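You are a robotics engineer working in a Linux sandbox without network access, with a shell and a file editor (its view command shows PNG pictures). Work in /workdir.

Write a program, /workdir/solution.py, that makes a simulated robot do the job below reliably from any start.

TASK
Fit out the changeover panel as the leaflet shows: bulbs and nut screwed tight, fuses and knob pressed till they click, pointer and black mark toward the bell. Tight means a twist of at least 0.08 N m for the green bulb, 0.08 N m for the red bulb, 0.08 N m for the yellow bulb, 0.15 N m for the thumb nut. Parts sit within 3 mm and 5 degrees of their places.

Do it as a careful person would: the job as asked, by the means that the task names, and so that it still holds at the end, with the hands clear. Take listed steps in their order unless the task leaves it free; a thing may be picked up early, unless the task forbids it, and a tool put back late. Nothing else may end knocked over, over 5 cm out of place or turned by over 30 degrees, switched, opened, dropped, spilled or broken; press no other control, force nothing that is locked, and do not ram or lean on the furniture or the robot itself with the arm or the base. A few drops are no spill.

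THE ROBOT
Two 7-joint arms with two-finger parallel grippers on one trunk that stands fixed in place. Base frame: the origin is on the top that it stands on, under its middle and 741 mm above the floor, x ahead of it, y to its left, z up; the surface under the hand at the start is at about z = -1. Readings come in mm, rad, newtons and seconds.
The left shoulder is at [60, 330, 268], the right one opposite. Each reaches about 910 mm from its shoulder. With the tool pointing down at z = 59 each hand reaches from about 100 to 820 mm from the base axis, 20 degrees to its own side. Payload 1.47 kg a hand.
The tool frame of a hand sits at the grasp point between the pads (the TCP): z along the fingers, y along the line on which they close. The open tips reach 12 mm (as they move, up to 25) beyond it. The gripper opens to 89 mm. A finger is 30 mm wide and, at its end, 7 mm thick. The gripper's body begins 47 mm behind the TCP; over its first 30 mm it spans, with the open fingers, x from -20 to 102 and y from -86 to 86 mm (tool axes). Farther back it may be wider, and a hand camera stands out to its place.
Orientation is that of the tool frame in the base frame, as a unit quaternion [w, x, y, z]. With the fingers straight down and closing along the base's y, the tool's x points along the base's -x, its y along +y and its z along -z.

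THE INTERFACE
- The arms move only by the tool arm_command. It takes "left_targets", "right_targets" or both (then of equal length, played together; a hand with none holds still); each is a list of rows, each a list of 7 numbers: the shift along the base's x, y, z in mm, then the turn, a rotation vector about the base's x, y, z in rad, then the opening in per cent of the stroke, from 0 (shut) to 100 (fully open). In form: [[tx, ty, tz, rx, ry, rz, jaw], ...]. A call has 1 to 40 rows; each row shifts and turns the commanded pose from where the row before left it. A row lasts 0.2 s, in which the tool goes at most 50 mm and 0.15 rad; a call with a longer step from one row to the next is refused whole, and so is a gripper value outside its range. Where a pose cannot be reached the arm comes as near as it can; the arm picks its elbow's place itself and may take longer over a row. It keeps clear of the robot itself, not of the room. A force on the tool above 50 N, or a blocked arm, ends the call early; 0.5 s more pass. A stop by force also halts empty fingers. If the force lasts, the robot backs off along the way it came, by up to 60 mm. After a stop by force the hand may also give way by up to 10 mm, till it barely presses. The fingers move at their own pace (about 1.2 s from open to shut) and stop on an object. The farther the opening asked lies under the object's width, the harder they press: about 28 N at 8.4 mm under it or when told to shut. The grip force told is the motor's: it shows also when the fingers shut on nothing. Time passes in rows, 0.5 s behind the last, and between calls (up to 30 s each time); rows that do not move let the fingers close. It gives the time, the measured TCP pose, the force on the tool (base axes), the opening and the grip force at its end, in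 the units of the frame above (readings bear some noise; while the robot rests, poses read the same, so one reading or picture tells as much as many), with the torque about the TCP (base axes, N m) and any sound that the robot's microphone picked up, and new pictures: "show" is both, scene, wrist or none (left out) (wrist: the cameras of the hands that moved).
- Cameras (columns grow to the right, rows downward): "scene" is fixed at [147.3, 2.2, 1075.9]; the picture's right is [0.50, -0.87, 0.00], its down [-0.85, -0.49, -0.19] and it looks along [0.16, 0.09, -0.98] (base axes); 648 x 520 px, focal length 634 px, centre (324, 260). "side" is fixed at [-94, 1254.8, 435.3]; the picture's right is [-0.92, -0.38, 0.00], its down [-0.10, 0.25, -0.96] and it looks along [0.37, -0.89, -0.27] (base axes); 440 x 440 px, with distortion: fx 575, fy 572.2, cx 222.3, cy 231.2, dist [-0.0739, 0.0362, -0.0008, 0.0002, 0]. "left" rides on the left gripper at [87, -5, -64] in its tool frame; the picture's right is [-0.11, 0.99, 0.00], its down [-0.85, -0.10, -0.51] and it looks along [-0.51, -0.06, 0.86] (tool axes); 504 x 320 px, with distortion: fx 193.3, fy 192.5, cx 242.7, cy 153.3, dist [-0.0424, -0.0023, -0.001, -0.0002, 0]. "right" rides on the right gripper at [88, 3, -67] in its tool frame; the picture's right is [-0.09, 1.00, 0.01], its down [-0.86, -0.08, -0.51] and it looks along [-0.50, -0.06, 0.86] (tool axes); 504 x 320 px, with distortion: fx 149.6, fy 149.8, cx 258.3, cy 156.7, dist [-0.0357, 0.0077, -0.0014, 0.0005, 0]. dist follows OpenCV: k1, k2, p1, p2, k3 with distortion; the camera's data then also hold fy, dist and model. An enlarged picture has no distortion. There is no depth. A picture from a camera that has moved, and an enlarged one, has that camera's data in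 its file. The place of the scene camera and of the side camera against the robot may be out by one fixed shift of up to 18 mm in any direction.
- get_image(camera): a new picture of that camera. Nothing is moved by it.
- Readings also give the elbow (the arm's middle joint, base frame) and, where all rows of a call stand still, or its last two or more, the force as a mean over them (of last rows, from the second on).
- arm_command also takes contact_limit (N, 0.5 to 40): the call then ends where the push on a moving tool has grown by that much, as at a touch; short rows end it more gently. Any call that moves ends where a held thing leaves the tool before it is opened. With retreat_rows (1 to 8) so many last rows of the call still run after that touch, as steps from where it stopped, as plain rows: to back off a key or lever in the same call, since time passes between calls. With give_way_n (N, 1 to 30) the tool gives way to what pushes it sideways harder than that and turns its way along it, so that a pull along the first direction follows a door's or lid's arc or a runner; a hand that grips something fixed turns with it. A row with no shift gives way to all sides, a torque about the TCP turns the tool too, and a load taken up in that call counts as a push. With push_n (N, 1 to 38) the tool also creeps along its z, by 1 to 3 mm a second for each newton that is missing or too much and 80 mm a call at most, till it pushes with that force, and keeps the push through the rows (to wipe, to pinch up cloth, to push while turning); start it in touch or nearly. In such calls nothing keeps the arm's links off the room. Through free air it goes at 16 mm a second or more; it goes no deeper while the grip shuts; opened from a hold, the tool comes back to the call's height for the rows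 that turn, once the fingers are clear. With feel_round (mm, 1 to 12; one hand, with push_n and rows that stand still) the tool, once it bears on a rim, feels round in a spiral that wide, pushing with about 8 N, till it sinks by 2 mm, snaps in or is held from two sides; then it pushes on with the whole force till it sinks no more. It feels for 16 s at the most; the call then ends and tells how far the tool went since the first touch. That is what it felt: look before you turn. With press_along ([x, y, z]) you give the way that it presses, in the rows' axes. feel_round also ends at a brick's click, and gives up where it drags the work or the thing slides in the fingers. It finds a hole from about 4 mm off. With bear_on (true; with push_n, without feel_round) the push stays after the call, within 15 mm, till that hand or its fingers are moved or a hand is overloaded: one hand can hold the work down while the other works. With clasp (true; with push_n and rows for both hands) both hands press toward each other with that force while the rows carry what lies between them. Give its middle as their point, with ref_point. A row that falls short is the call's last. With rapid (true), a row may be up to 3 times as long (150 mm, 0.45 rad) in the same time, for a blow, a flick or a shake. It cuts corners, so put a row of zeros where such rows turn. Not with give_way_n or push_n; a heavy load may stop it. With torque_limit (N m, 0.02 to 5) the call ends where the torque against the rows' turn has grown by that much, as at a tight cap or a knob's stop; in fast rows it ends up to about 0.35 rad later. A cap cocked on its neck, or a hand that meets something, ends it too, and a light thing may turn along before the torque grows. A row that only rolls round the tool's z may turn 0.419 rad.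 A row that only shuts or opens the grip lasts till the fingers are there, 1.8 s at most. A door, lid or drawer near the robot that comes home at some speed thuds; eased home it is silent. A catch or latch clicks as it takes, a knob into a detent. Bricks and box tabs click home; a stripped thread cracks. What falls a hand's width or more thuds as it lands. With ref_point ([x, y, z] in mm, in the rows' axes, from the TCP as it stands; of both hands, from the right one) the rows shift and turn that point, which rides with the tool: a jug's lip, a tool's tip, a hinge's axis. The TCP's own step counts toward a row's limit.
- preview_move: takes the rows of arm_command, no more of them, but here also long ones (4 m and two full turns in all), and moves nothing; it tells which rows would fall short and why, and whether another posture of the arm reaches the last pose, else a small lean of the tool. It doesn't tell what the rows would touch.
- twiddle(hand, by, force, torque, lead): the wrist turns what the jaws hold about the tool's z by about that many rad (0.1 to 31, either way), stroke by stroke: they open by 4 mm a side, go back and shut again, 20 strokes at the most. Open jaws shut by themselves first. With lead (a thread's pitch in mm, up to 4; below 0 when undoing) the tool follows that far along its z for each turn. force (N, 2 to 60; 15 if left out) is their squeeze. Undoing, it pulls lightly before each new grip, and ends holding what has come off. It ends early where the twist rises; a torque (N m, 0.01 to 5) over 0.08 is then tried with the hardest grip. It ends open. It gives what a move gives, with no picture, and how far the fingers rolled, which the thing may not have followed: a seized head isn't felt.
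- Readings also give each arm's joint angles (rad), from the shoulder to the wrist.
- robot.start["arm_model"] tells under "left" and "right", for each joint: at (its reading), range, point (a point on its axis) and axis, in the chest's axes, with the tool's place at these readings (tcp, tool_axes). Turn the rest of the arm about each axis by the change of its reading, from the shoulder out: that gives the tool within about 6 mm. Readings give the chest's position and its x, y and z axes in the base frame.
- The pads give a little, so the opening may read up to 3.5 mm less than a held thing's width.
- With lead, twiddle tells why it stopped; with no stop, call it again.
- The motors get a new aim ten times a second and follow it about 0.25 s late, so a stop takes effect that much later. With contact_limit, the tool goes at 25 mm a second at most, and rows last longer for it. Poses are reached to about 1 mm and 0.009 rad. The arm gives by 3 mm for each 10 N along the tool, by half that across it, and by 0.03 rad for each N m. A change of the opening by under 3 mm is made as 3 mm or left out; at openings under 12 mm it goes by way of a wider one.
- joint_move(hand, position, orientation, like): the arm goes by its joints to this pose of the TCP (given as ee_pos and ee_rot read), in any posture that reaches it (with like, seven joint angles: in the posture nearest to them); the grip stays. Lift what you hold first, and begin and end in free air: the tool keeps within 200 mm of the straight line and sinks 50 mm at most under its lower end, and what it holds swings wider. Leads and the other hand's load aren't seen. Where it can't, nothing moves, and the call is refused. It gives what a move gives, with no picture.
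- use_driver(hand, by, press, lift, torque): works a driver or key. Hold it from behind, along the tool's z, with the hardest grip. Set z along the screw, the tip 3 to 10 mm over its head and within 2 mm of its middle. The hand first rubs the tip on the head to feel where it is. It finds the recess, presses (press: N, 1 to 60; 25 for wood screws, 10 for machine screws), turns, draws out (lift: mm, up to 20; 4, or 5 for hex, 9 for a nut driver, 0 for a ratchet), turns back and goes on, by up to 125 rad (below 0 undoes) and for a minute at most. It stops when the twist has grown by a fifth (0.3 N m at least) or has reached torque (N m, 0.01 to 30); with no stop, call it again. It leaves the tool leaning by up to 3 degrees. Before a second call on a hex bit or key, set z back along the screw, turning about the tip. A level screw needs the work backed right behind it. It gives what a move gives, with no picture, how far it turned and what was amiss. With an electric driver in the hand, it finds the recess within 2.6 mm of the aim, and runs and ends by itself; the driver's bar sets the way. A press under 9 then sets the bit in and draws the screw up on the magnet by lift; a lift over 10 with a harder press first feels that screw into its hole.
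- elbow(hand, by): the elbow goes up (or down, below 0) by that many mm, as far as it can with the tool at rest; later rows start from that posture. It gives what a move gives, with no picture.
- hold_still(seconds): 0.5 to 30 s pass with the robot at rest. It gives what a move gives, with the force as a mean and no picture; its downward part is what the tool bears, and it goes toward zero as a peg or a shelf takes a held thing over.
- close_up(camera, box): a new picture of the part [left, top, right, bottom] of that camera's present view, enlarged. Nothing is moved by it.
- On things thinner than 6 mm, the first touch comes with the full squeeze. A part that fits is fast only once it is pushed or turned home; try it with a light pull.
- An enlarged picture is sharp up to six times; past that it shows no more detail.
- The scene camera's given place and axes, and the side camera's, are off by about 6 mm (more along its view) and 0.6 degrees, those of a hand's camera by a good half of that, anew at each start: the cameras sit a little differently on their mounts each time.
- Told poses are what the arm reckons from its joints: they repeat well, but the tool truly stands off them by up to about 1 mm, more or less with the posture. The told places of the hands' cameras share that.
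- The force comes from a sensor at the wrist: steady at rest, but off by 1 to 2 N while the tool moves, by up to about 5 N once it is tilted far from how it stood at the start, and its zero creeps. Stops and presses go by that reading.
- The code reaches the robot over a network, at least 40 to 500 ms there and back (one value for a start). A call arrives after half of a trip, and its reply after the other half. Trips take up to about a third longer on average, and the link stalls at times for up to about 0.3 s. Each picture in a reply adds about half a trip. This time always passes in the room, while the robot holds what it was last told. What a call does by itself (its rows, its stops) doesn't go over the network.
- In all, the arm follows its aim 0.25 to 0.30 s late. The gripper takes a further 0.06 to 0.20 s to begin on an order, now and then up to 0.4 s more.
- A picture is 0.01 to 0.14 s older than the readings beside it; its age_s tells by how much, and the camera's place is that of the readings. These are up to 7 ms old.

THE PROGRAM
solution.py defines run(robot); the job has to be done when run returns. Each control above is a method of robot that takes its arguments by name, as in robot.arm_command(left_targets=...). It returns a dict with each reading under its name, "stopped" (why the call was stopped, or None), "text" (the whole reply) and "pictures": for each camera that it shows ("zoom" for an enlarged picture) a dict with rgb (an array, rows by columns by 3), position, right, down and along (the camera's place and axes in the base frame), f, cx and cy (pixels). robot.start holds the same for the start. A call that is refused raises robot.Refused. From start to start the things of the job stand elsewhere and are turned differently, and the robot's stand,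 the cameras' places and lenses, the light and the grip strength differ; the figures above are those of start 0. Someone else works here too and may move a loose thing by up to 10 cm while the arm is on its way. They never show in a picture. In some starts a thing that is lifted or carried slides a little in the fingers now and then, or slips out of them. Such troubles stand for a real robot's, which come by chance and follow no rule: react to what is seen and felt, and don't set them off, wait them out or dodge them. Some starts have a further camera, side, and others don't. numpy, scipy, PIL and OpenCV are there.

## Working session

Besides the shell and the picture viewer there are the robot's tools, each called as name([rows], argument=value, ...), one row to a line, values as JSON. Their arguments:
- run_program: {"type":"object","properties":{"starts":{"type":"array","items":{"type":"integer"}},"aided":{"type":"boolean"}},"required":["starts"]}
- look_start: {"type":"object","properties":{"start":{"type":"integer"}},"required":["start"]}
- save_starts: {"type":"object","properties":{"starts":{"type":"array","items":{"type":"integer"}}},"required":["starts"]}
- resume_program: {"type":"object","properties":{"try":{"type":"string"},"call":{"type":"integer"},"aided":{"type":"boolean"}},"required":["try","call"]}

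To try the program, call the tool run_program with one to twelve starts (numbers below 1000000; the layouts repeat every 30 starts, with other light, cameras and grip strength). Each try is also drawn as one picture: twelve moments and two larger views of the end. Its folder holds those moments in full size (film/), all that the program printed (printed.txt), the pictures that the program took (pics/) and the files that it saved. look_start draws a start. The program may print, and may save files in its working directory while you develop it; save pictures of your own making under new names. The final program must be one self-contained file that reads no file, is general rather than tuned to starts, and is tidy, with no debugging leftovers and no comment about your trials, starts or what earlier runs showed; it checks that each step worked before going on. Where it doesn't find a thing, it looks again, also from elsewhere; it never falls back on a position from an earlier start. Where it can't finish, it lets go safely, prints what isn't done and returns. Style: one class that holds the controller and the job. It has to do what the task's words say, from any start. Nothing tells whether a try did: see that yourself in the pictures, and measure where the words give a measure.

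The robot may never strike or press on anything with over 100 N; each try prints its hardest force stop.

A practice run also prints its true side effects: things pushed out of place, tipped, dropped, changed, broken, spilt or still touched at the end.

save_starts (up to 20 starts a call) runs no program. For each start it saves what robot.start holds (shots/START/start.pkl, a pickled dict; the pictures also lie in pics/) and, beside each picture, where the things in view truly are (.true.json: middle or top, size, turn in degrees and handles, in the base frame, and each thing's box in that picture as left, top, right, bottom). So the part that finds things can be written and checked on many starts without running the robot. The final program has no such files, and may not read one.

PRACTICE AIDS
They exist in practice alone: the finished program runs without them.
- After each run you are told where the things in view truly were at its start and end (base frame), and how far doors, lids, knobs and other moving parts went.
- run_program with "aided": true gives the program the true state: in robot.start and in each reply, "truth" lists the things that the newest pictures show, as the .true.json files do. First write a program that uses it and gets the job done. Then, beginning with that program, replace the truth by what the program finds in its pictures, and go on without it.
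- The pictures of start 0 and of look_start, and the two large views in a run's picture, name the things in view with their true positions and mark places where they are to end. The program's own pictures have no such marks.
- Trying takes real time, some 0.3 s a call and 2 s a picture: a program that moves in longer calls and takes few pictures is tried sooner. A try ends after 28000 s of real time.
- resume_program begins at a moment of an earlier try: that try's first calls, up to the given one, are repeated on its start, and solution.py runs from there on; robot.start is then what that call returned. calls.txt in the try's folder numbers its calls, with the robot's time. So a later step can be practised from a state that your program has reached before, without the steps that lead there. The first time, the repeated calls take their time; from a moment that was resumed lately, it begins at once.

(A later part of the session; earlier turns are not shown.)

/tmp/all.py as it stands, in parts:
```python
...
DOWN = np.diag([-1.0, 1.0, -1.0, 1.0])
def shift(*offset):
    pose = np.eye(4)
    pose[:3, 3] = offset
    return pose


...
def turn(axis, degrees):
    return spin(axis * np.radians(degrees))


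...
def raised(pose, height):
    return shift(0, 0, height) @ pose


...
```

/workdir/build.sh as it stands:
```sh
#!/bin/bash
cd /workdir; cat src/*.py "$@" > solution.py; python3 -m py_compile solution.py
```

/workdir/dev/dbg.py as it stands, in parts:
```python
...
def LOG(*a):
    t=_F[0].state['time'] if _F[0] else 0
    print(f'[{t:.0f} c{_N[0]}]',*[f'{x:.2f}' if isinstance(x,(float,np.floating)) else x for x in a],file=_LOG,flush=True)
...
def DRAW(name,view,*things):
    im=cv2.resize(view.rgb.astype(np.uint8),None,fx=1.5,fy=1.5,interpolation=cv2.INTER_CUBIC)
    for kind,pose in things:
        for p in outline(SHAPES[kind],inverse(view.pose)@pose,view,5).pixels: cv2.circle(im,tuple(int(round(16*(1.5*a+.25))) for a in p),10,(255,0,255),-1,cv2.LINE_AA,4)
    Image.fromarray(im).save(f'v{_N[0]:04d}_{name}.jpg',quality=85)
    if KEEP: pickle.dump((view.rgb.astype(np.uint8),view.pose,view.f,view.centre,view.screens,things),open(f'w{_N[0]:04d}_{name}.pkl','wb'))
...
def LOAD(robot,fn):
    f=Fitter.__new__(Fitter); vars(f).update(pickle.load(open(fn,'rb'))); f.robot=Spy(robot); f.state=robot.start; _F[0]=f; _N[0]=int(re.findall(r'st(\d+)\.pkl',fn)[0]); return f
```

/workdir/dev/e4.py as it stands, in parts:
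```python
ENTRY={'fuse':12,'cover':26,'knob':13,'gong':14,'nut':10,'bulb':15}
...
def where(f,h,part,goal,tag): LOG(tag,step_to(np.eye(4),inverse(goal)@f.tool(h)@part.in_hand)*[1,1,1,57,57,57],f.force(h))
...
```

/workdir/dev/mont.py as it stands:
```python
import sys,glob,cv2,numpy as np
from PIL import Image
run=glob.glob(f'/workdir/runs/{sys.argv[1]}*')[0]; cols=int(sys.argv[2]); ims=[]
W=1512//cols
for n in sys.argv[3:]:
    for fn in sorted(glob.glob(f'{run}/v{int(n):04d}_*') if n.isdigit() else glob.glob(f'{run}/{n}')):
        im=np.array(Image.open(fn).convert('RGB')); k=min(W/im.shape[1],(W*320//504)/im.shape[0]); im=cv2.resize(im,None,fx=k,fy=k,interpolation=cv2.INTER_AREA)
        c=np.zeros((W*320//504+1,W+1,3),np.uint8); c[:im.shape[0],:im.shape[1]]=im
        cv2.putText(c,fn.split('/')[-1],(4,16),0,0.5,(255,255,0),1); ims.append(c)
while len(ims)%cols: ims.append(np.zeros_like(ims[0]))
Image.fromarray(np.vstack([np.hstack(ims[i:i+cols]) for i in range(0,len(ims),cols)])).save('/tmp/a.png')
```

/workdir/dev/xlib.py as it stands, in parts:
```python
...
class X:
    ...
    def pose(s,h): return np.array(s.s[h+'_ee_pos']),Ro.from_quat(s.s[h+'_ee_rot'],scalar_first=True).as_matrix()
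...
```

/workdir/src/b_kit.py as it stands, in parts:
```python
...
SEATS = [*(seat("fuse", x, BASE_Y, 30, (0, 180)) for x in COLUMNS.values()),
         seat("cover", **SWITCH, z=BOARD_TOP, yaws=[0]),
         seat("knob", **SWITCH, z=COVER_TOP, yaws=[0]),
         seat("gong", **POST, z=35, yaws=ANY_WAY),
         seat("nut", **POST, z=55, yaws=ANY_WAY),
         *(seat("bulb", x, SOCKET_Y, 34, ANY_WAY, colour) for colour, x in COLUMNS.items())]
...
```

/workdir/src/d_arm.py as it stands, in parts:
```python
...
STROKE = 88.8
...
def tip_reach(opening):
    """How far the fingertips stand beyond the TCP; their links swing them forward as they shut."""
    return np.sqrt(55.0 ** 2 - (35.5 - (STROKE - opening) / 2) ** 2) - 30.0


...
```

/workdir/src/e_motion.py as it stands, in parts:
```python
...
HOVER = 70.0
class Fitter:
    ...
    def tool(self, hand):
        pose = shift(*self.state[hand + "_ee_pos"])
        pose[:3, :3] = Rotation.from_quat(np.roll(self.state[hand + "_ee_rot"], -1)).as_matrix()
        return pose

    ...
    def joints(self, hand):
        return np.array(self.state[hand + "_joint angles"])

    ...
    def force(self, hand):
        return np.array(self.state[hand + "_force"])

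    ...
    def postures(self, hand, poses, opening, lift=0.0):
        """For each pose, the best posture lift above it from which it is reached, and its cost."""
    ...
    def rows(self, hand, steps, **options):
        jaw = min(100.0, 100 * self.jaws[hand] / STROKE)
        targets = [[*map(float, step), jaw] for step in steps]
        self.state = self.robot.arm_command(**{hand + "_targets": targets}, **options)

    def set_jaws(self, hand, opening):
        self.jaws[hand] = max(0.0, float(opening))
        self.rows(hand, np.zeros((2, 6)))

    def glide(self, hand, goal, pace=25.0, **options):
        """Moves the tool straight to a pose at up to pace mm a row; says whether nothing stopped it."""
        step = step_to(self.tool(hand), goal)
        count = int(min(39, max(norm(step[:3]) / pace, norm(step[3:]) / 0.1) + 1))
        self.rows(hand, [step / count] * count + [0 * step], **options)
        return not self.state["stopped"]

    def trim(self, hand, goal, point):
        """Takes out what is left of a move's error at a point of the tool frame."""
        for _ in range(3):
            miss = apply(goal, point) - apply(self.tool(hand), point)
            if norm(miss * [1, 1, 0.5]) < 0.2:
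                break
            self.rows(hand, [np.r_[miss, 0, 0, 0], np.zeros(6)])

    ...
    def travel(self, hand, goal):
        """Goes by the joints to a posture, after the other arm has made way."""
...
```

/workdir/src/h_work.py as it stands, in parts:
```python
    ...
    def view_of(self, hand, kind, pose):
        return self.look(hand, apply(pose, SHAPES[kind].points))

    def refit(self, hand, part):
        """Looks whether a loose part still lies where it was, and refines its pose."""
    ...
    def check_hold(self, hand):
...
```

View /workdir/runs/008_start0/film.png

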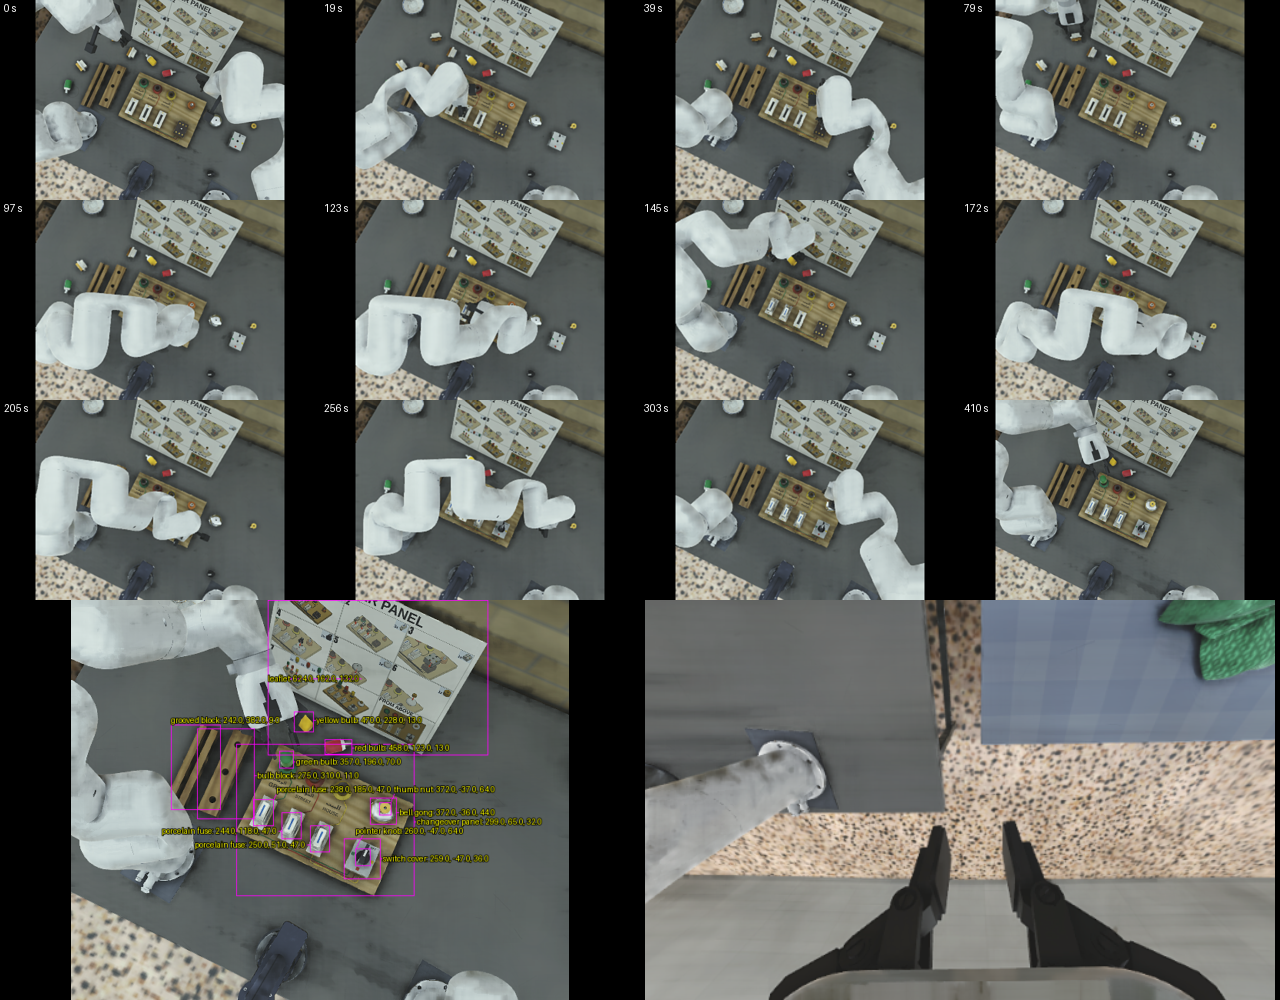

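```bash
cd /workdir && python3 - <<'E'
s=open('/workdir/dev/e4.py').read()
s=s[:s.index('def run')]+'''def top(f,h,pose):
    c=np.array([pose@turn(Z,a)@DOWN for a in range(0,360,15)]); q,cost=f.postures(h,c,STROKE,HOVER); k=np.argmin(cost+np.abs(q[:,6])); f.travel(h,q[k]); return c[k]
def tw(f,h,**k):
    j=f.joints(h)[6]; f.state=r=f.robot.twiddle(hand=h,**k); LOG(j,f.joints(h)[6],{a:b for a,b in r.items() if not a.startswith(('left_','right_','chest','text','pictures'))},[l for l in r['text'].split('\\n') if not l.startswith(('left_','right_','chest'))])
def run(robot):
    f=LOAD(robot,'/workdir/runs/008_start0/st237.pkl'); P=f.fixtures['panel']
    h='left'; g=top(f,h,P@SEATS[7].poses[0]@shift(0,0,6.5+33+tip_reach(28))); f.set_jaws(h,44); f.glide(h,g,contact_limit=5); f.trim(h,g,20*Z)
    bulb=[p for p in f.parts if p.colour=='green'][0]
    tw(f,h,by=31,torque=0.12,lead=2.8); f.refit(h,bulb)
    tw(f,h,by=3,torque=0.12,lead=2.8)
    f.set_jaws(h,19)
    for k in range(5): f.rows(h,[[0,0,0,0,0,-0.01],[0]*6,[0]*6],torque_limit=0.15)
    f.set_jaws(h,40); f.glide(h,raised(f.tool(h),60))
    h='right'; g=top(f,h,P@SEATS[6].poses[0]@shift(0,0,2.4+3+tip_reach(22))); f.set_jaws(h,36); f.glide(h,g,contact_limit=5); f.trim(h,g,20*Z)
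    tw(f,h,by=10,torque=0.22,lead=1)
    f.set_jaws(h,13)
    for k in range(5): f.rows(h,[[0,0,0,0,0,-0.01],[0]*6,[0]*6],torque_limit=0.25)
    f.set_jaws(h,36); f.glide(h,raised(f.tool(h),60))
    g=top(f,h,P@SEATS[4].poses[0]@shift(0,0,21+8+tip_reach(0))); f.set_jaws(h,0); f.glide(h,g); f.glide(h,raised(g,-10),3,contact_limit=3); LOG(f.tool(h)[2,3]-g[2,3]+8)
    for n in (6,10,15,20,28,36):
        f.rows(h,np.zeros((6,6)),push_n=n); LOG(f.tool(h)[2,3]-g[2,3]+8)
    f.rows(h,np.zeros((2,6)));  LOG(f.tool(h)[2,3]-g[2,3]+8,f.force(h))
    f.glide(h,raised(g,40)); DRAW('knob',f.view_of(h,'cover',P@SEATS[3].poses[0]@shift(0,0,20)),('knob',P@SEATS[4].poses[0]))
'''
open('/workdir/dev/e5.py','w').write(s)
E
./build.sh dev/dbg.py dev/e5.py; tail -1 runs/008_start0/calls.txt
```

```text
237 410.4 s close_up
```

resume_program(try="008_start0", call=237)

```text
start 0: the program ran to its end; ended at 593 s after 47 calls; force stops 0; side effects: none; picture: runs/009_start0/film.png
truly, at the start (base frame, mm): changeover panel middle [299.0, 65.0, 32.0], turned -85.0 degrees; switch cover middle [336.0, -282.0, 14.0], turned -85.0 degrees; bell gong middle [373.0, -163.0, 9.0], turned -20.0 degrees; green bulb middle [171.0, 485.0, 13.0], turned 104.0 degrees; red bulb middle [458.0, 123.0, 13.0], turned 81.0 degrees; yellow bulb middle [470.0, 228.0, 13.0], turned -108.0 degrees; porcelain fuse middle [287.0, 487.0, 10.0], turned -21.0 degrees; porcelain fuse middle [455.0, 320.0, 10.0], turned -84.0 degrees; porcelain fuse middle [485.0, 424.0, 10.0], turned 40.0 degrees; pointer knob middle [160.0, -250.0, 10.0], turned 38.0 degrees; thumb nut middle [434.0, -318.0, 6.0], turned -46.0 degrees; bulb block middle [275.0, 310.0, 11.0], turned -82.0 degrees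; grooved block middle [242.0, 382.0, 9.0], turned -82.0 degrees; leaflet middle [624.0, 162.0, 132.0], turned -87.0 degrees; istikan tea glass middle [571.0, 607.0, 44.0], turned -29.0 degrees
truly, at the end (base frame, mm): changeover panel middle [299.0, 65.0, 32.0], turned -85.0 degrees; switch cover middle [259.0, -47.0, 36.0], turned -85.0 degrees; bell gong middle [372.0, -36.0, 44.0], turned -29.0 degrees; green bulb middle [357.0, 196.0, 63.0], turned -128.0 degrees; red bulb middle [458.0, 123.0, 13.0], turned 81.0 degrees; yellow bulb middle [470.0, 228.0, 13.0], turned -108.0 degrees; porcelain fuse middle [244.0, 118.0, 47.0], turned -84.0 degrees; porcelain fuse middle [250.0, 51.0, 47.0], turned -85.0 degrees; porcelain fuse middle [238.0, 185.0, 47.0], turned -85.0 degrees; pointer knob middle [260.0, -47.0, 63.0], turned -87.0 degrees; thumb nut middle [372.0, -37.0, 63.0], turned 179.0 degrees; bulb block middle [275.0, 310.0, 11.0], turned -82.0 degrees; leaflet middle [624.0, 162.0, 132.0], turned -87.0 degrees; grooved block middle [242.0, 382.0, 9.0], turned -82.0 degrees
```

```bash
cd /workdir && cut -c1-620 runs/009_start0/log.txt
```

```text
[416 c241]    > arm_command left {'contact_limit': 5} [356.3, 195.7, 97.3] F [0.0, -0.2, -0.3] T [0.02, 0.0, -0.01] w 43.50 0.10 []
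[423 c245]    > twiddle left {'by': 31, 'torque': 0.12, 'lead': 2.8} [357.3, 195.2, 90.2] F [0.1, 0.1, -0.4] T [0.0, 0.02, -0.01] w 41.60 0.10 ['fingers rolled: 15.167', 'strokes: 7', 'stopped: the twist at the wrist rose to the torque asked for']
[486 c245] -0.01 -1.90 {'stopped': 'the twist at the wrist rose to the torque asked for', 'time': 485.9, 'fingers rolled': 15.167, 'strokes': 7} ['time: 485.9', 'fingers rolled: 15.167', 'strokes: 7', 'stopped: the twist at the wrist rose to the torque asked for']
[486 c246] refit bulb 0.33 [-0.91 -1.22 -0.17 -0.16 -0.02 -0.21]
[486 c247]    > twiddle left {'by': 3, 'torque': 0.12, 'lead': 2.8} [357.4, 195.2, 90.1] F [0.2, -0.2, -0.6] T [0.05, 0.04, -0.01] w 41.60 0.10 ['fingers rolled: 0.017', 'strokes: 2', 'stopped: the twist at the wrist rose to the torque asked for']
[498 c247] -1.90 -1.96 {'stopped': 'the twist at the wrist rose to the torque asked for', 'time': 498.4, 'fingers rolled': 0.017, 'strokes': 2} ['time: 498.4', 'fingers rolled: 0.017', 'strokes: 2', 'stopped: the twist at the wrist rose to the torque asked for']
[500 c249]    > arm_command left {'torque_limit': 0.15} [357.4, 195.2, 90.1] F [0.1, -0.3, -0.5] T [0.03, 0.05, 0.14] w 28.00 22.50 []
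[501 c250]    > arm_command left {'torque_limit': 0.15} [357.4, 195.2, 90.1] F [0.2, -0.2, -0.5] T [0.02, 0.07, 0.14] w 28.00 22.80 []
[502 c251]    > arm_command left {'torque_limit': 0.15} [357.4, 195.2, 90.1] F [0.1, -0.1, -0.5] T [-0.01, 0.05, 0.13] w 28.00 22.70 []
[504 c252]    > arm_command left {'torque_limit': 0.15} [357.4, 195.2, 90.1] F [0.1, -0.2, -0.5] T [0.01, 0.06, 0.14] w 28.00 22.80 []
[505 c253]    > arm_command left {'torque_limit': 0.15} [357.4, 195.2, 90.1] F [0.2, -0.2, -0.5] T [0.01, 0.08, 0.15] w 28.00 22.40 []
[516 c259]    > arm_command right {'contact_limit': 5} [371.9, -36.9, 84.7] F [0.1, -0.3, 0.0] T [0.03, 0.0, 0.01] w 37.20 0.10 []
[523 c263]    > twiddle right {'by': 10, 'torque': 0.22, 'lead': 1} [372.5, -37.0, 82.7] F [0.2, -0.5, -0.4] T [0.06, 0.02, 0.01] w 34.90 0.00 ['fingers rolled: 10.001', 'strokes: 5']
[563 c263] -0.12 0.49 {'stopped': None, 'time': 563.0, 'fingers rolled': 10.001, 'strokes': 5} ['time: 563.0', 'fingers rolled: 10.001', 'strokes: 5']
[565 c265]    > arm_command right {'torque_limit': 0.25} [372.5, -37.0, 82.7] F [0.2, -0.8, -0.1] T [0.1, 0.01, 0.03] w 22.80 25.40 []
[566 c266]    > arm_command right {'torque_limit': 0.25} [372.5, -37.0, 82.7] F [0.5, -0.8, 0.1] T [0.09, 0.07, 0.03] w 22.80 24.90 []
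[567 c267]    > arm_command right {'torque_limit': 0.25} [372.5, -37.0, 82.7] F [0.3, -0.8, 0.4] T [0.09, 0.04, 0.04] w 22.80 24.80 []
[568 c268]    > arm_command right {'torque_limit': 0.25} [372.5, -37.0, 82.7] F [0.4, -0.7, -0.1] T [0.08, 0.05, 0.03] w 22.80 24.90 []
[570 c269]    > arm_command right {'torque_limit': 0.25} [372.5, -37.0, 82.7] F [0.5, -0.6, 0.0] T [0.05, 0.07, 0.03] w 22.80 25.40 []
[578 c275]    > arm_command right {'contact_limit': 3} [258.5, -46.9, 98.8] F [0.6, -0.1, 0.6] T [-0.01, 0.08, 0.02] w 0.00 21.90 ['stopped in row 4 (right hand)']
[579 c275] 2.50
[579 c276]    > arm_command right {'push_n': 6} [258.7, -46.8, 98.7] F [-2.1, -0.6, 5.1] T [0.04, 0.13, 0.01] w 0.00 22.80 []
[581 c276] 2.40
[581 c277]    > arm_command right {'push_n': 10} [258.7, -46.7, 98.6] F [-3.4, -2.3, 10.0] T [-0.02, 0.19, 0.01] w 0.00 22.00 []
[583 c277] 2.30
[583 c278]    > arm_command right {'push_n': 15} [258.7, -46.6, 98.5] F [-3.8, -5.6, 14.8] T [-0.19, 0.18, 0.01] w 0.00 22.10 []
[585 c278] 2.20
[585 c279]    > arm_command right {'push_n': 20} [258.7, -46.6, 98.4] F [-6.3, -6.0, 19.6] T [-0.19, 0.29, 0.01] w 0.00 22.20 []
[587 c279] 2.10
[587 c280]    > arm_command right {'push_n': 28} [258.8, -46.4, 97.3] F [-8.0, -11.9, 30.3] T [-0.33, 0.36, 0.04] w 0.00 22.30 ['heard: snap']
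[588 c280] 1.00
[588 c281]    > arm_command right {'push_n': 36} [258.8, -46.4, 97.2] F [-11.0, -12.2, 34.8] T [-0.32, 0.42, 0.0] w 0.00 21.90 []
[590 c281] 0.90
[591 c282] 0.90 [-10.7 -12.   34.3]
```

```bash
cd /workdir && python3 - <<'E'
s=open('/workdir/dev/e4.py').read()
s=s[:s.index('def run')]+'''def run(robot):
    t=robot.start['time']; fn={92:'007_start0/st47',129:'007_start0/st73',235:'008_start0/st153',275:'008_start0/st181',310:'008_start0/st206',406:'008_start0/st232',201:'007_start0/st128'}[round(t)]
    f=LOAD(robot,f'/workdir/runs/{fn}.pkl'); h,part,plan,goal=f.cur; above=f.tool(h); e=ENTRY[part.kind]
    for d in ((0,0),(1,0),(-1,0),(0,1),(0,-1),(2,0),(0,2),(-2.5,-2.5)):
        g=shift(*(goal[:3,:2]@d))@above; f.glide(h,g); f.trim(h,g,part.in_hand[:3,3]); where(f,h,part,goal,f'==== {d}')
        f.glide(h,raised(f.tool(h),-e-6),3,contact_limit=4); where(f,h,part,goal,'touch')
        f.rows(h,np.zeros((4,6)),push_n=9,press_along=[0,0,-1],feel_round=4); where(f,h,part,goal,'felt')
        f.glide(h,raised(f.tool(h),above[2,3]-f.tool(h)[2,3]+5),10)
        keep=part.in_hand; f.check_hold(h); part.in_hand=keep
'''
open('/workdir/dev/e6.py','w').write(s)
E
./build.sh dev/dbg.py dev/e6.py
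```

```text
(no output)
```

resume_program(try="007_start0", call=73)

```text
start 0: the program ran to its end; ended at 247 s after 61 calls; force stops 0; side effects: cb fuse0 is still touched; picture: runs/010_start0/film.png
truly, at the start (base frame, mm): changeover panel middle [299.0, 65.0, 32.0], turned -85.0 degrees; switch cover middle [336.0, -282.0, 14.0], turned -85.0 degrees; bell gong middle [373.0, -163.0, 9.0], turned -20.0 degrees; green bulb middle [171.0, 485.0, 13.0], turned 104.0 degrees; red bulb middle [458.0, 123.0, 13.0], turned 81.0 degrees; yellow bulb middle [470.0, 228.0, 13.0], turned -108.0 degrees; porcelain fuse middle [287.0, 487.0, 10.0], turned -21.0 degrees; porcelain fuse middle [455.0, 320.0, 10.0], turned -84.0 degrees; porcelain fuse middle [485.0, 424.0, 10.0], turned 40.0 degrees; pointer knob middle [160.0, -250.0, 10.0], turned 38.0 degrees; thumb nut middle [434.0, -318.0, 6.0], turned -46.0 degrees; bulb block middle [275.0, 310.0, 11.0], turned -82.0 degrees; grooved block middle [242.0, 382.0, 9.0], turned -82.0 degrees; leaflet middle [624.0, 162.0, 132.0], turned -87.0 degrees; istikan tea glass middle [571.0, 607.0, 44.0], turned -29.0 degrees
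truly, at the end (base frame, mm): changeover panel middle [299.0, 65.0, 32.0], turned -85.0 degrees; switch cover middle [336.0, -282.0, 14.0], turned -85.0 degrees; bell gong middle [373.0, -163.0, 9.0], turned -20.0 degrees; green bulb middle [171.0, 485.0, 13.0], turned 104.0 degrees; red bulb middle [458.0, 123.0, 13.0], turned 81.0 degrees; yellow bulb middle [470.0, 228.0, 13.0], turned -108.0 degrees; porcelain fuse middle [244.0, 118.0, 67.0], turned -85.0 degrees; porcelain fuse middle [455.0, 320.0, 10.0], turned -84.0 degrees; porcelain fuse middle [238.0, 185.0, 47.0], turned -85.0 degrees; pointer knob middle [160.0, -250.0, 10.0], turned 38.0 degrees; thumb nut middle [434.0, -318.0, 6.0], turned -46.0 degrees; bulb block middle [275.0, 310.0, 11.0], turned -82.0 degrees; grooved block middle [242.0, 382.0, 9.0], turned -82.0 degrees; leaflet middle [624.0, 162.0, 132.0], turned -87.0 degrees
```

```bash
cd /workdir && cat > dev/sl.sh <<'E'
#!/bin/bash
# short log
cat /workdir/runs/$1*/log.txt | sed -E "s/ +> arm_command (left|right) (\{[^}]*\}) \[[^]]*\] F (\[[^]]*\]) T \[[^]]*\] w ([0-9.]+) [0-9.]+/ > \2 F\3 w\4/; s/  +/ /g" | grep -v "contact_limit.*\[\]$" 
E
chmod +x dev/sl.sh; dev/sl.sh 010 | grep -v contact_limit | cut -c1-330
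```

```text
[130 c74] ==== (0, 0) [ 0.06 0.23 15.28 -0.06 0.19 -0.18] [ 0.8 -0.2 0. ]
[131 c75] touch [-0.07 -0.06 9.28 -0.06 0.19 -0.18] [ 1. 0. -0.6]
[131 c76] > {'push_n': 9, 'feel_round': 4} F[0.7, -0.7, 0.0] w40.00 ['the left tool went since the first touch: [-0.8, -2.7, -3.9]', 'stopped in row 4 (left hand): it sank and bears again, or is held from two sides; the commanded pose is now the measured one']
[141 c76] felt [ 1.05 0.31 5.27 0.54 2.13 -2.24] [ 0.7 -0.7 0. ]
[143 c78] hold fuse 0.96 [ 0.77 -0.16 1.11 1.41 0.5 -0.96] 40.00
[147 c82] ==== (1, 0) [ 0.1 -0.64 14.52 -0.08 0.3 -0.07] [ 0.9 0.2 -0.2]
[148 c83] touch [ 1.03 -0.71 11.41 -0.04 0.26 -0.01] [ 1.1 -0.8 -0.5]
[148 c84] > {'push_n': 9, 'feel_round': 4} F[0.8, -0.3, 0.6] w40.00 ['the left tool went since the first touch: [-1.3, -1.3, -5.7]', 'stopped in row 4 (left hand): it sank and bears again, or is held from two sides; the commanded pose is now the measured one']
[160 c84] felt [ 0.98 0.11 5.99 1.38 2.13 -2.07] [ 0.8 -0.3 0.6]
[161 c86] hold fuse 0.96 [ 0.8 -0.18 1.09 1.32 0.52 -0.78] 40.00
[165 c90] ==== (-1, 0) [-1.5 -0.73 15.5 0.16 0.25 -0.3 ] [ 1. 0. -0.2]
[166 c91] touch [-1.22 -0.95 12.7 0.16 0.25 -0.3 ] [ 0.9 -0.1 0.7]
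[166 c92] > {'push_n': 9, 'feel_round': 4} F[1.3, -0.4, 0.9] w40.00 ['the left tool went since the first touch: [0.8, -3.0, -6.3]', 'stopped in row 4 (left hand): it sank and bears again, or is held from two sides; the commanded pose is now the measured one']
[172 c92] felt [ 1.28 0.05 6.44 -0.06 1.22 -1.92] [ 1.3 -0.4 0.9]
[173 c94] hold fuse 0.96 [ 0.87 -0.19 1.12 1.27 0.64 -0.69] 40.00
[178 c98] ==== (0, 1) [ 0.07 1.43 15.48 -0.06 0.19 -0.18] [ 1.1 0. -0.5]
[179 c99] touch [ 0.3 0.88 11.45 -0.03 0.07 -0.29] [ 1.2 -1. 0.2]
[179 c100] > {'push_n': 9, 'feel_round': 4} F[1.1, -0.3, 0.7] w40.00 ['the left tool went since the first touch: [-0.7, -2.6, -5.7]', 'stopped in row 4 (left hand): it sank and bears again, or is held from two sides; the commanded pose is now the measured one']
[189 c100] felt [ 2.05 -0.05 5.94 0.74 2.33 0.89] [ 1.1 -0.3 0.7]
[190 c102] hold fuse 0.93 [ 0.04 -0.47 0.09 -0.13 -2.53 0.22] 40.00
[194 c106] ==== (0, -1) [ 0.03 -0.38 14.27 -0.1 0.15 -0.26] [ 1. 0.3 -0.4]
[196 c107] touch [-0.01 -0.08 10.95 -0.09 0.37 -0.25] [ 1.2 0. -1.2]
[196 c108] > {'push_n': 9, 'feel_round': 4} F[1.2, -0.2, 0.0] w40.00 ['the left tool went since the first touch: [-0.7, -2.0, -4.2]', 'stopped in row 4 (left hand): it sank and bears again, or is held from two sides; the commanded pose is now the measured one']
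[206 c108] felt [ 0.27 -0.12 7.16 0.48 2.36 -0.73] [ 1.2 -0.2 0. ]
[207 c110] hold fuse 0.94 [ 0.07 -0.36 0.18 -0.05 -2.41 -0. ] 40.00
[212 c114] ==== (2, 0) [ 2.56 0.19 15.38 -0.14 0.19 -0.32] [ 1. 0.1 -0.5]
[213 c115] touch [ 2.74 -0.03 14.08 -0.14 0.19 -0.32] [ 0.7 -0.2 1.1]
[213 c116] > {'push_n': 9, 'feel_round': 4} F[1.7, -0.7, 0.1] w40.00 ['the left tool went since the first touch: [-0.4, 0.7, -7.6]', 'stopped in row 4 (left hand): it sank and bears again, or is held from two sides; the commanded pose is now the measured one']
[217 c116] felt [ 0.46 -0.12 7.25 -0.45 2.33 -0.57] [ 1.7 -0.7 0.1]
[219 c118] hold fuse 0.95 [ 0.12 -0.32 0.67 0.05 -1.76 0.06] 40.00
[223 c122] ==== (0, 2) [ 0.42 2.34 15.51 -0.01 -0.04 -0.4 ] [ 1. -0.1 -0.5]
[224 c123] touch [ 0.11 2.26 13.91 -0.01 -0.04 -0.4 ] [0.8 0.2 0.1]
[224 c124] > {'push_n': 9, 'feel_round': 4} F[0.9, 0.2, 1.1] w40.00 ['the left tool went since the first touch: [-0.9, -1.0, -6.1]', 'stopped in row 4 (left hand): it sank and bears again, or is held from two sides; the commanded pose is now the measured one']
[228 c124] felt [ 0.36 0.31 7.66 -0.07 0.98 0.21] [0.9 0.2 1.1]
[229 c126] hold fuse 0.95 [ 0.05 -0.29 0.7 0.04 -1.82 0.07] 40.00
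[234 c130] ==== (-2.5, -2.5) [-2.77 -2.13 15.26 0.12 0.43 -0.38] [ 1.1 -0.1 -0.4]
[235 c131] touch [-2.97 -2.01 14.47 0.12 0.43 -0.38] [ 0.8 -0.3 0.3]
[235 c132] > {'push_n': 9, 'feel_round': 4} F[1.2, -0.5, 0.8] w40.00 ['the left tool went since the first touch: [2.5, -4.9, -8.1]', 'stopped in row 4 (left hand): it sank and bears again, or is held from two sides; the commanded pose is now the measured one']
[246 c132] felt [ 0.59 -0.18 7.11 -0.14 3.04 -0.73] [ 1.2 -0.5 0.8]
[247 c134] hold fuse 0.94 [ 0.27 -0.32 0.37 -0.02 -2.05 0.07] 40.00
```

resume_program(try="008_start0", call=153)

```text
start 0: the program ran to its end; ended at 336 s after 61 calls; force stops 0; side effects: cb knob is still touched; picture: runs/011_start0/film.png
truly, at the start (base frame, mm): changeover panel middle [299.0, 65.0, 32.0], turned -85.0 degrees; switch cover middle [336.0, -282.0, 14.0], turned -85.0 degrees; bell gong middle [373.0, -163.0, 9.0], turned -20.0 degrees; green bulb middle [171.0, 485.0, 13.0], turned 104.0 degrees; red bulb middle [458.0, 123.0, 13.0], turned 81.0 degrees; yellow bulb middle [470.0, 228.0, 13.0], turned -108.0 degrees; porcelain fuse middle [287.0, 487.0, 10.0], turned -21.0 degrees; porcelain fuse middle [455.0, 320.0, 10.0], turned -84.0 degrees; porcelain fuse middle [485.0, 424.0, 10.0], turned 40.0 degrees; pointer knob middle [160.0, -250.0, 10.0], turned 38.0 degrees; thumb nut middle [434.0, -318.0, 6.0], turned -46.0 degrees; bulb block middle [275.0, 310.0, 11.0], turned -82.0 degrees; grooved block middle [242.0, 382.0, 9.0], turned -82.0 degrees; leaflet middle [624.0, 162.0, 132.0], turned -87.0 degrees; istikan tea glass middle [571.0, 607.0, 44.0], turned -29.0 degrees
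truly, at the end (base frame, mm): changeover panel middle [298.0, 63.0, 32.0], turned -85.0 degrees; switch cover middle [258.0, -49.0, 36.0], turned -85.0 degrees; bell gong middle [373.0, -163.0, 9.0], turned -20.0 degrees; green bulb middle [171.0, 485.0, 13.0], turned 104.0 degrees; red bulb middle [458.0, 123.0, 13.0], turned 81.0 degrees; yellow bulb middle [470.0, 228.0, 13.0], turned -108.0 degrees; porcelain fuse middle [243.0, 116.0, 47.0], turned -85.0 degrees; porcelain fuse middle [249.0, 49.0, 47.0], turned -85.0 degrees; porcelain fuse middle [237.0, 183.0, 47.0], turned -85.0 degrees; pointer knob middle [258.0, -49.0, 84.0], turned -87.0 degrees; thumb nut middle [434.0, -318.0, 6.0], turned -46.0 degrees; bulb block middle [275.0, 310.0, 11.0], turned -82.0 degrees; leaflet middle [624.0, 162.0, 132.0], turned -87.0 degrees; grooved block middle [242.0, 382.0, 9.0], turned -82.0 degrees
```

resume_program(try="008_start0", call=181)

```text
start 0: the program ran to its end; ended at 391 s after 61 calls; force stops 0; side effects: cb gong is still touched; picture: runs/012_start0/film.png
truly, at the start (base frame, mm): changeover panel middle [299.0, 65.0, 32.0], turned -85.0 degrees; switch cover middle [336.0, -282.0, 14.0], turned -85.0 degrees; bell gong middle [373.0, -163.0, 9.0], turned -20.0 degrees; green bulb middle [171.0, 485.0, 13.0], turned 104.0 degrees; red bulb middle [458.0, 123.0, 13.0], turned 81.0 degrees; yellow bulb middle [470.0, 228.0, 13.0], turned -108.0 degrees; porcelain fuse middle [287.0, 487.0, 10.0], turned -21.0 degrees; porcelain fuse middle [455.0, 320.0, 10.0], turned -84.0 degrees; porcelain fuse middle [485.0, 424.0, 10.0], turned 40.0 degrees; pointer knob middle [160.0, -250.0, 10.0], turned 38.0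 degrees; thumb nut middle [434.0, -318.0, 6.0], turned -46.0 degrees; bulb block middle [275.0, 310.0, 11.0], turned -82.0 degrees; grooved block middle [242.0, 382.0, 9.0], turned -82.0 degrees; leaflet middle [624.0, 162.0, 132.0], turned -87.0 degrees; istikan tea glass middle [571.0, 607.0, 44.0], turned -29.0 degrees
truly, at the end (base frame, mm): changeover panel middle [296.0, 64.0, 32.0], turned -86.0 degrees; switch cover middle [254.0, -47.0, 36.0], turned -86.0 degrees; bell gong middle [369.0, -37.0, 72.0], turned -25.0 degrees; green bulb middle [171.0, 485.0, 13.0], turned 104.0 degrees; red bulb middle [458.0, 123.0, 13.0], turned 81.0 degrees; yellow bulb middle [470.0, 228.0, 13.0], turned -108.0 degrees; porcelain fuse middle [242.0, 118.0, 47.0], turned -85.0 degrees; porcelain fuse middle [247.0, 52.0, 47.0], turned -86.0 degrees; porcelain fuse middle [237.0, 185.0, 47.0], turned -86.0 degrees; pointer knob middle [255.0, -47.0, 64.0], turned -88.0 degrees; thumb nut middle [434.0, -318.0, 6.0], turned -46.0 degrees; leaflet middle [624.0, 162.0, 132.0], turned -87.0 degrees; bulb block middle [275.0, 310.0, 11.0], turned -82.0 degrees; grooved block middle [242.0, 382.0, 9.0], turned -82.0 degrees
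```

resume_program(try="008_start0", call=206)

```text
start 0: the program crashed; ended at 309 s after 0 calls; force stops 0; side effects: cb nut is still touched; picture: runs/013_start0/film.png
truly, at the start (base frame, mm): changeover panel middle [299.0, 65.0, 32.0], turned -85.0 degrees; switch cover middle [336.0, -282.0, 14.0], turned -85.0 degrees; bell gong middle [373.0, -163.0, 9.0], turned -20.0 degrees; green bulb middle [171.0, 485.0, 13.0], turned 104.0 degrees; red bulb middle [458.0, 123.0, 13.0], turned 81.0 degrees; yellow bulb middle [470.0, 228.0, 13.0], turned -108.0 degrees; porcelain fuse middle [287.0, 487.0, 10.0], turned -21.0 degrees; porcelain fuse middle [455.0, 320.0, 10.0], turned -84.0 degrees; porcelain fuse middle [485.0, 424.0, 10.0], turned 40.0 degrees; pointer knob middle [160.0, -250.0, 10.0], turned 38.0 degrees; thumb nut middle [434.0, -318.0, 6.0], turned -46.0 degrees; bulb block middle [275.0, 310.0, 11.0], turned -82.0 degrees; grooved block middle [242.0, 382.0, 9.0], turned -82.0 degrees; leaflet middle [624.0, 162.0, 132.0], turned -87.0 degrees; istikan tea glass middle [571.0, 607.0, 44.0], turned -29.0 degrees
truly, at the end (base frame, mm): changeover panel middle [299.0, 65.0, 32.0], turned -85.0 degrees; switch cover middle [259.0, -47.0, 36.0], turned -85.0 degrees; bell gong middle [372.0, -36.0, 44.0], turned -29.0 degrees; green bulb middle [171.0, 485.0, 13.0], turned 104.0 degrees; red bulb middle [458.0, 123.0, 13.0], turned 81.0 degrees; yellow bulb middle [470.0, 228.0, 13.0], turned -108.0 degrees; porcelain fuse middle [244.0, 118.0, 47.0], turned -84.0 degrees; porcelain fuse middle [250.0, 51.0, 47.0], turned -85.0 degrees; porcelain fuse middle [238.0, 185.0, 47.0], turned -85.0 degrees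; pointer knob middle [260.0, -47.0, 64.0], turned -87.0 degrees; thumb nut middle [372.0, -37.0, 75.0], turned -43.0 degrees; leaflet middle [624.0, 162.0, 132.0], turned -87.0 degrees; bulb block middle [275.0, 310.0, 11.0], turned -82.0 degrees; grooved block middle [242.0, 382.0, 9.0], turned -82.0 degrees
Traceback (most recent call last):
  File "solution.py", line 1194, in run
    t=robot.start['time']; fn={92:'007_start0/st47',129:'007_start0/st73',235:'008_start0/st153',275:'008_start0/st181',310:'008_start0/st206',406:'008_start0/st232',201:'007_start0/st128'}[round(t)]
                              ~~~~~~~~~~~~~~~~~~~~~~~~~~~~~~~~~~~~~~~~~~~~~~~~~~~~~~~~~~~~~~~~~~~~~~~~~~~~~~~~~~~~~~~~~~~~~~~~~~~~~~~~~~~~~~~~~~~~~~~~~~~~~~~~~~~~~~~~~~~~~~~~~~~~~~~~~~~~~~~^^^^^^^^^^
KeyError: 309
```

resume_program(try="008_start0", call=232)

```text
start 0: the program crashed; ended at 405 s after 0 calls; force stops 0; side effects: cb green is still touched; picture: runs/014_start0/film.png
truly, at the start (base frame, mm): changeover panel middle [299.0, 65.0, 32.0], turned -85.0 degrees; switch cover middle [336.0, -282.0, 14.0], turned -85.0 degrees; bell gong middle [373.0, -163.0, 9.0], turned -20.0 degrees; green bulb middle [171.0, 485.0, 13.0], turned 104.0 degrees; red bulb middle [458.0, 123.0, 13.0], turned 81.0 degrees; yellow bulb middle [470.0, 228.0, 13.0], turned -108.0 degrees; porcelain fuse middle [287.0, 487.0, 10.0], turned -21.0 degrees; porcelain fuse middle [455.0, 320.0, 10.0], turned -84.0 degrees; porcelain fuse middle [485.0, 424.0, 10.0], turned 40.0 degrees; pointer knob middle [160.0, -250.0, 10.0], turned 38.0 degrees; thumb nut middle [434.0, -318.0, 6.0], turned -46.0 degrees; bulb block middle [275.0, 310.0, 11.0], turned -82.0 degrees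; grooved block middle [242.0, 382.0, 9.0], turned -82.0 degrees; leaflet middle [624.0, 162.0, 132.0], turned -87.0 degrees; istikan tea glass middle [571.0, 607.0, 44.0], turned -29.0 degrees
truly, at the end (base frame, mm): changeover panel middle [299.0, 65.0, 32.0], turned -85.0 degrees; switch cover middle [259.0, -47.0, 36.0], turned -85.0 degrees; bell gong middle [372.0, -36.0, 44.0], turned -29.0 degrees; green bulb middle [357.0, 195.0, 81.0], turned 54.0 degrees; red bulb middle [458.0, 123.0, 13.0], turned 81.0 degrees; yellow bulb middle [470.0, 228.0, 13.0], turned -108.0 degrees; porcelain fuse middle [244.0, 118.0, 47.0], turned -84.0 degrees; porcelain fuse middle [250.0, 51.0, 47.0], turned -85.0 degrees; porcelain fuse middle [238.0, 185.0, 47.0], turned -85.0 degrees; pointer knob middle [260.0, -47.0, 64.0], turned -87.0 degrees; thumb nut middle [372.0, -37.0, 64.0], turned 34.0 degrees; bulb block middle [275.0, 310.0, 11.0], turned -82.0 degrees; grooved block middle [242.0, 382.0, 9.0], turned -82.0 degrees; leaflet middle [624.0, 162.0, 132.0], turned -87.0 degrees
Traceback (most recent call last):
  File "solution.py", line 1194, in run
    t=robot.start['time']; fn={92:'007_start0/st47',129:'007_start0/st73',235:'008_start0/st153',275:'008_start0/st181',310:'008_start0/st206',406:'008_start0/st232',201:'007_start0/st128'}[round(t)]
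                              ~~~~~~~~~~~~~~~~~~~~~~~~~~~~~~~~~~~~~~~~~~~~~~~~~~~~~~~~~~~~~~~~~~~~~~~~~~~~~~~~~~~~~~~~~~~~~~~~~~~~~~~~~~~~~~~~~~~~~~~~~~~~~~~~~~~~~~~~~~~~~~~~~~~~~~~~~~~~~~~^^^^^^^^^^
KeyError: 405
```

```bash
cd /workdir && for r in 011 012 013 014; do echo; echo RUN $r; dev/sl.sh $r | grep -v "contact_limit.*stopped in row [0-9]* ([a-z]* hand)'\]$" | sed -E "s/^\[[^]]*\] //; s/'the (left|right) tool went since the first touch: /went/; s/; the commanded pose is now the measured one//; s/stopped in row . \([a-z]* hand\)://; s/it sank and bears again, or is held from two sides/SANK/; s/> \{'push_n[^}]*\} F\[[^]]*\] w[0-9.]+//; s/^(==== \([^)]*\)).*/\n\1/; s/^touch \[ ?([^ ]+ [^ ]+ [^ ]+).*/touch \1/; s/^(felt \[[^]]*\]).*/\1/" | tr '\n' ' ' | sed 's/====/\n/g' ; done
```

```text
RUN 011
 
 (0, 0) touch -0.88 0.18 10.4  [went[0.3, -1.1, 0.2]', ' SANK'] felt [-0.46 0.43 1.5 -0.06 1.33 0.21] hold knob 0.61 [-1.07 0.04 2.66 -0.44 2.41 0.66] 32.10  
 (1, 0) touch -0.4 0.49 1.5  [went[0.1, -0.7, 0.2]', ' SANK'] felt [-0.08 0.68 1.25 0.43 0.87 0.58] hold knob 0.75 [-0.42 0.09 0.52 -0.29 -0.28 1.02] 32.10  
 (-1, 0) touch -1.45 -0.01 11.29  [went[0.2, -1.9, -10.0]', ' SANK'] felt [-0.05 0.47 1.26 -0.01 0.97 -0.14] hold knob 0.65 [-1.08 -0.05 2.54 -0.14 3.12 0.38] 32.10  
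 (0, 1) touch -0.07 0.83 10.32  [went[-0.4, -0.5, -9.0]', ' SANK'] felt [0.17 0.57 1.24 0.04 0.79 0.09] hold knob 0.80 [ 0.1 0.02 -0.28 -0.14 0.97 -0.03] 32.10  
 (0, -1) touch -0.29 0.1 10.1  [went[-1.0, -1.5, 0.1]', ' SANK'] felt [ 0.17 -0.94 1.47 -0.26 2.09 -0.39] hold knob 0.76 [-0.18 0.07 0.13 -0.28 0.96 1.05] 32.10  
 (2, 0) touch 1.28 0.13 10.71  [went[-0.6, -0.3, -9.5]', ' SANK'] felt [ 0.6 -0.7 1.2 0.1 1.4 0.5] hold knob 0.64 [-1.04 -0. 2.32 -0.28 3.18 0.38] 32.10  
 (0, 2) touch -1.24 2.27 12.09  [went[-3.6, -2.7, -10.9]', ' SANK'] felt [ 0.7 -0.53 1.02 0.42 0.54 -0.01] hold knob 0.78 [-0.06 0.04 -0.48 -0.26 0.87 -0.12] 32.10  
 (-2.5, -2.5) touch -3.37 -1.92 11.82  [went[0.3, -4.3, -10.7]', ' SANK'] felt [ 0.43 -0.76 1.01 0.49 0.46 -0.03] hold knob 0.69 [-1.27 -0.13 2.02 -0.12 3.72 0.15] 32.10 
RUN 012
 
 (0, 0) touch -0.46 0.2 0.2  [went[-0.4, -1.7, -1.7]', ' SANK'] felt [ 0.03 -1.94 -1.6 0.64 -0.13 -0.79] hold gong 0.85 [-1.31 0.16 -1.66 -0.71 0.59 0.01] 54.00  
 (1, 0) touch 0.64 -0.81 9.5  [went[-2.0, -0.4, -1.6]', ' SANK'] felt [-1.26 -1.5 -3.2 0.09 -0.25 -0.06] hold gong 0.84 [-1.19 0.07 -3.41 -0.51 -1.03 0.02] 54.00  
 (-1, 0) touch 0.37 0.38 9.7  [went[-2.2, -1.9, -13.2]', ' SANK'] felt [-0.96 -2.28 -3.3 0.29 -0.35 -0.22] hold gong 0.85 [-1.26 0.13 -3.6 -0.66 -0.32 -0.06] 54.00  
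 (0, 1) touch 0.07 0.1 9.6  [went[-1.6, -1.8, -13.1]', ' SANK'] felt [-1.12 -2.03 -3.5 0.44 -0.29 -0.22] hold gong 0.85 [-1.2 0.11 -3.8 -0.58 -0.31 -0.06] 54.00  
 (0, -1) touch -0.43 -1.54 8.4  [went[-1.2, -0.6, -0.9]', ' SANK'] felt [-2.01 -2.38 -4.9 0.5 -0.44 0.19] hold gong 0.23 [-2.48 0.36 -0.75 -0.27 -7.4 -0.01] 54.00  
 (2, 0) touch 2.07 -0.11 8.2  [went[-4.2, -0.7, -13.2]', ' SANK'] felt [-1.62 -1.95 -5. 0.14 -0.4 0.09] hold gong 0.22 [-2.53 0.39 -1.02 -0.08 -6.85 0.03] 54.00  
 (0, 2) touch 0.88 1.58 7.9  [went[-3.6, -2.3, -13.2]', ' SANK'] felt [-1.72 -1.81 -5.1 0.24 -0.19 0.03] hold gong 0.21 [-2.34 0.41 -1.32 0.02 -6.16 0.05] 54.00  
 (-2.5, -2.5) touch -2.3 -2.35 -4.  [went[-2.3, 0.0, -0.6]', ' SANK'] felt [-3.72 -3.53 -5.8 -0.06 -0.56 -0.38] hold gong 0.18 [ 0.4 -0.62 1.27 0.06 4.53 -0.05] 54.00 
RUN 013

RUN 014
```

```bash
cd /workdir && python3 dev/mont.py 008 2 137 139 145 148 160 '../009*/v*knob.jpg'
```

```text
(no output)
```

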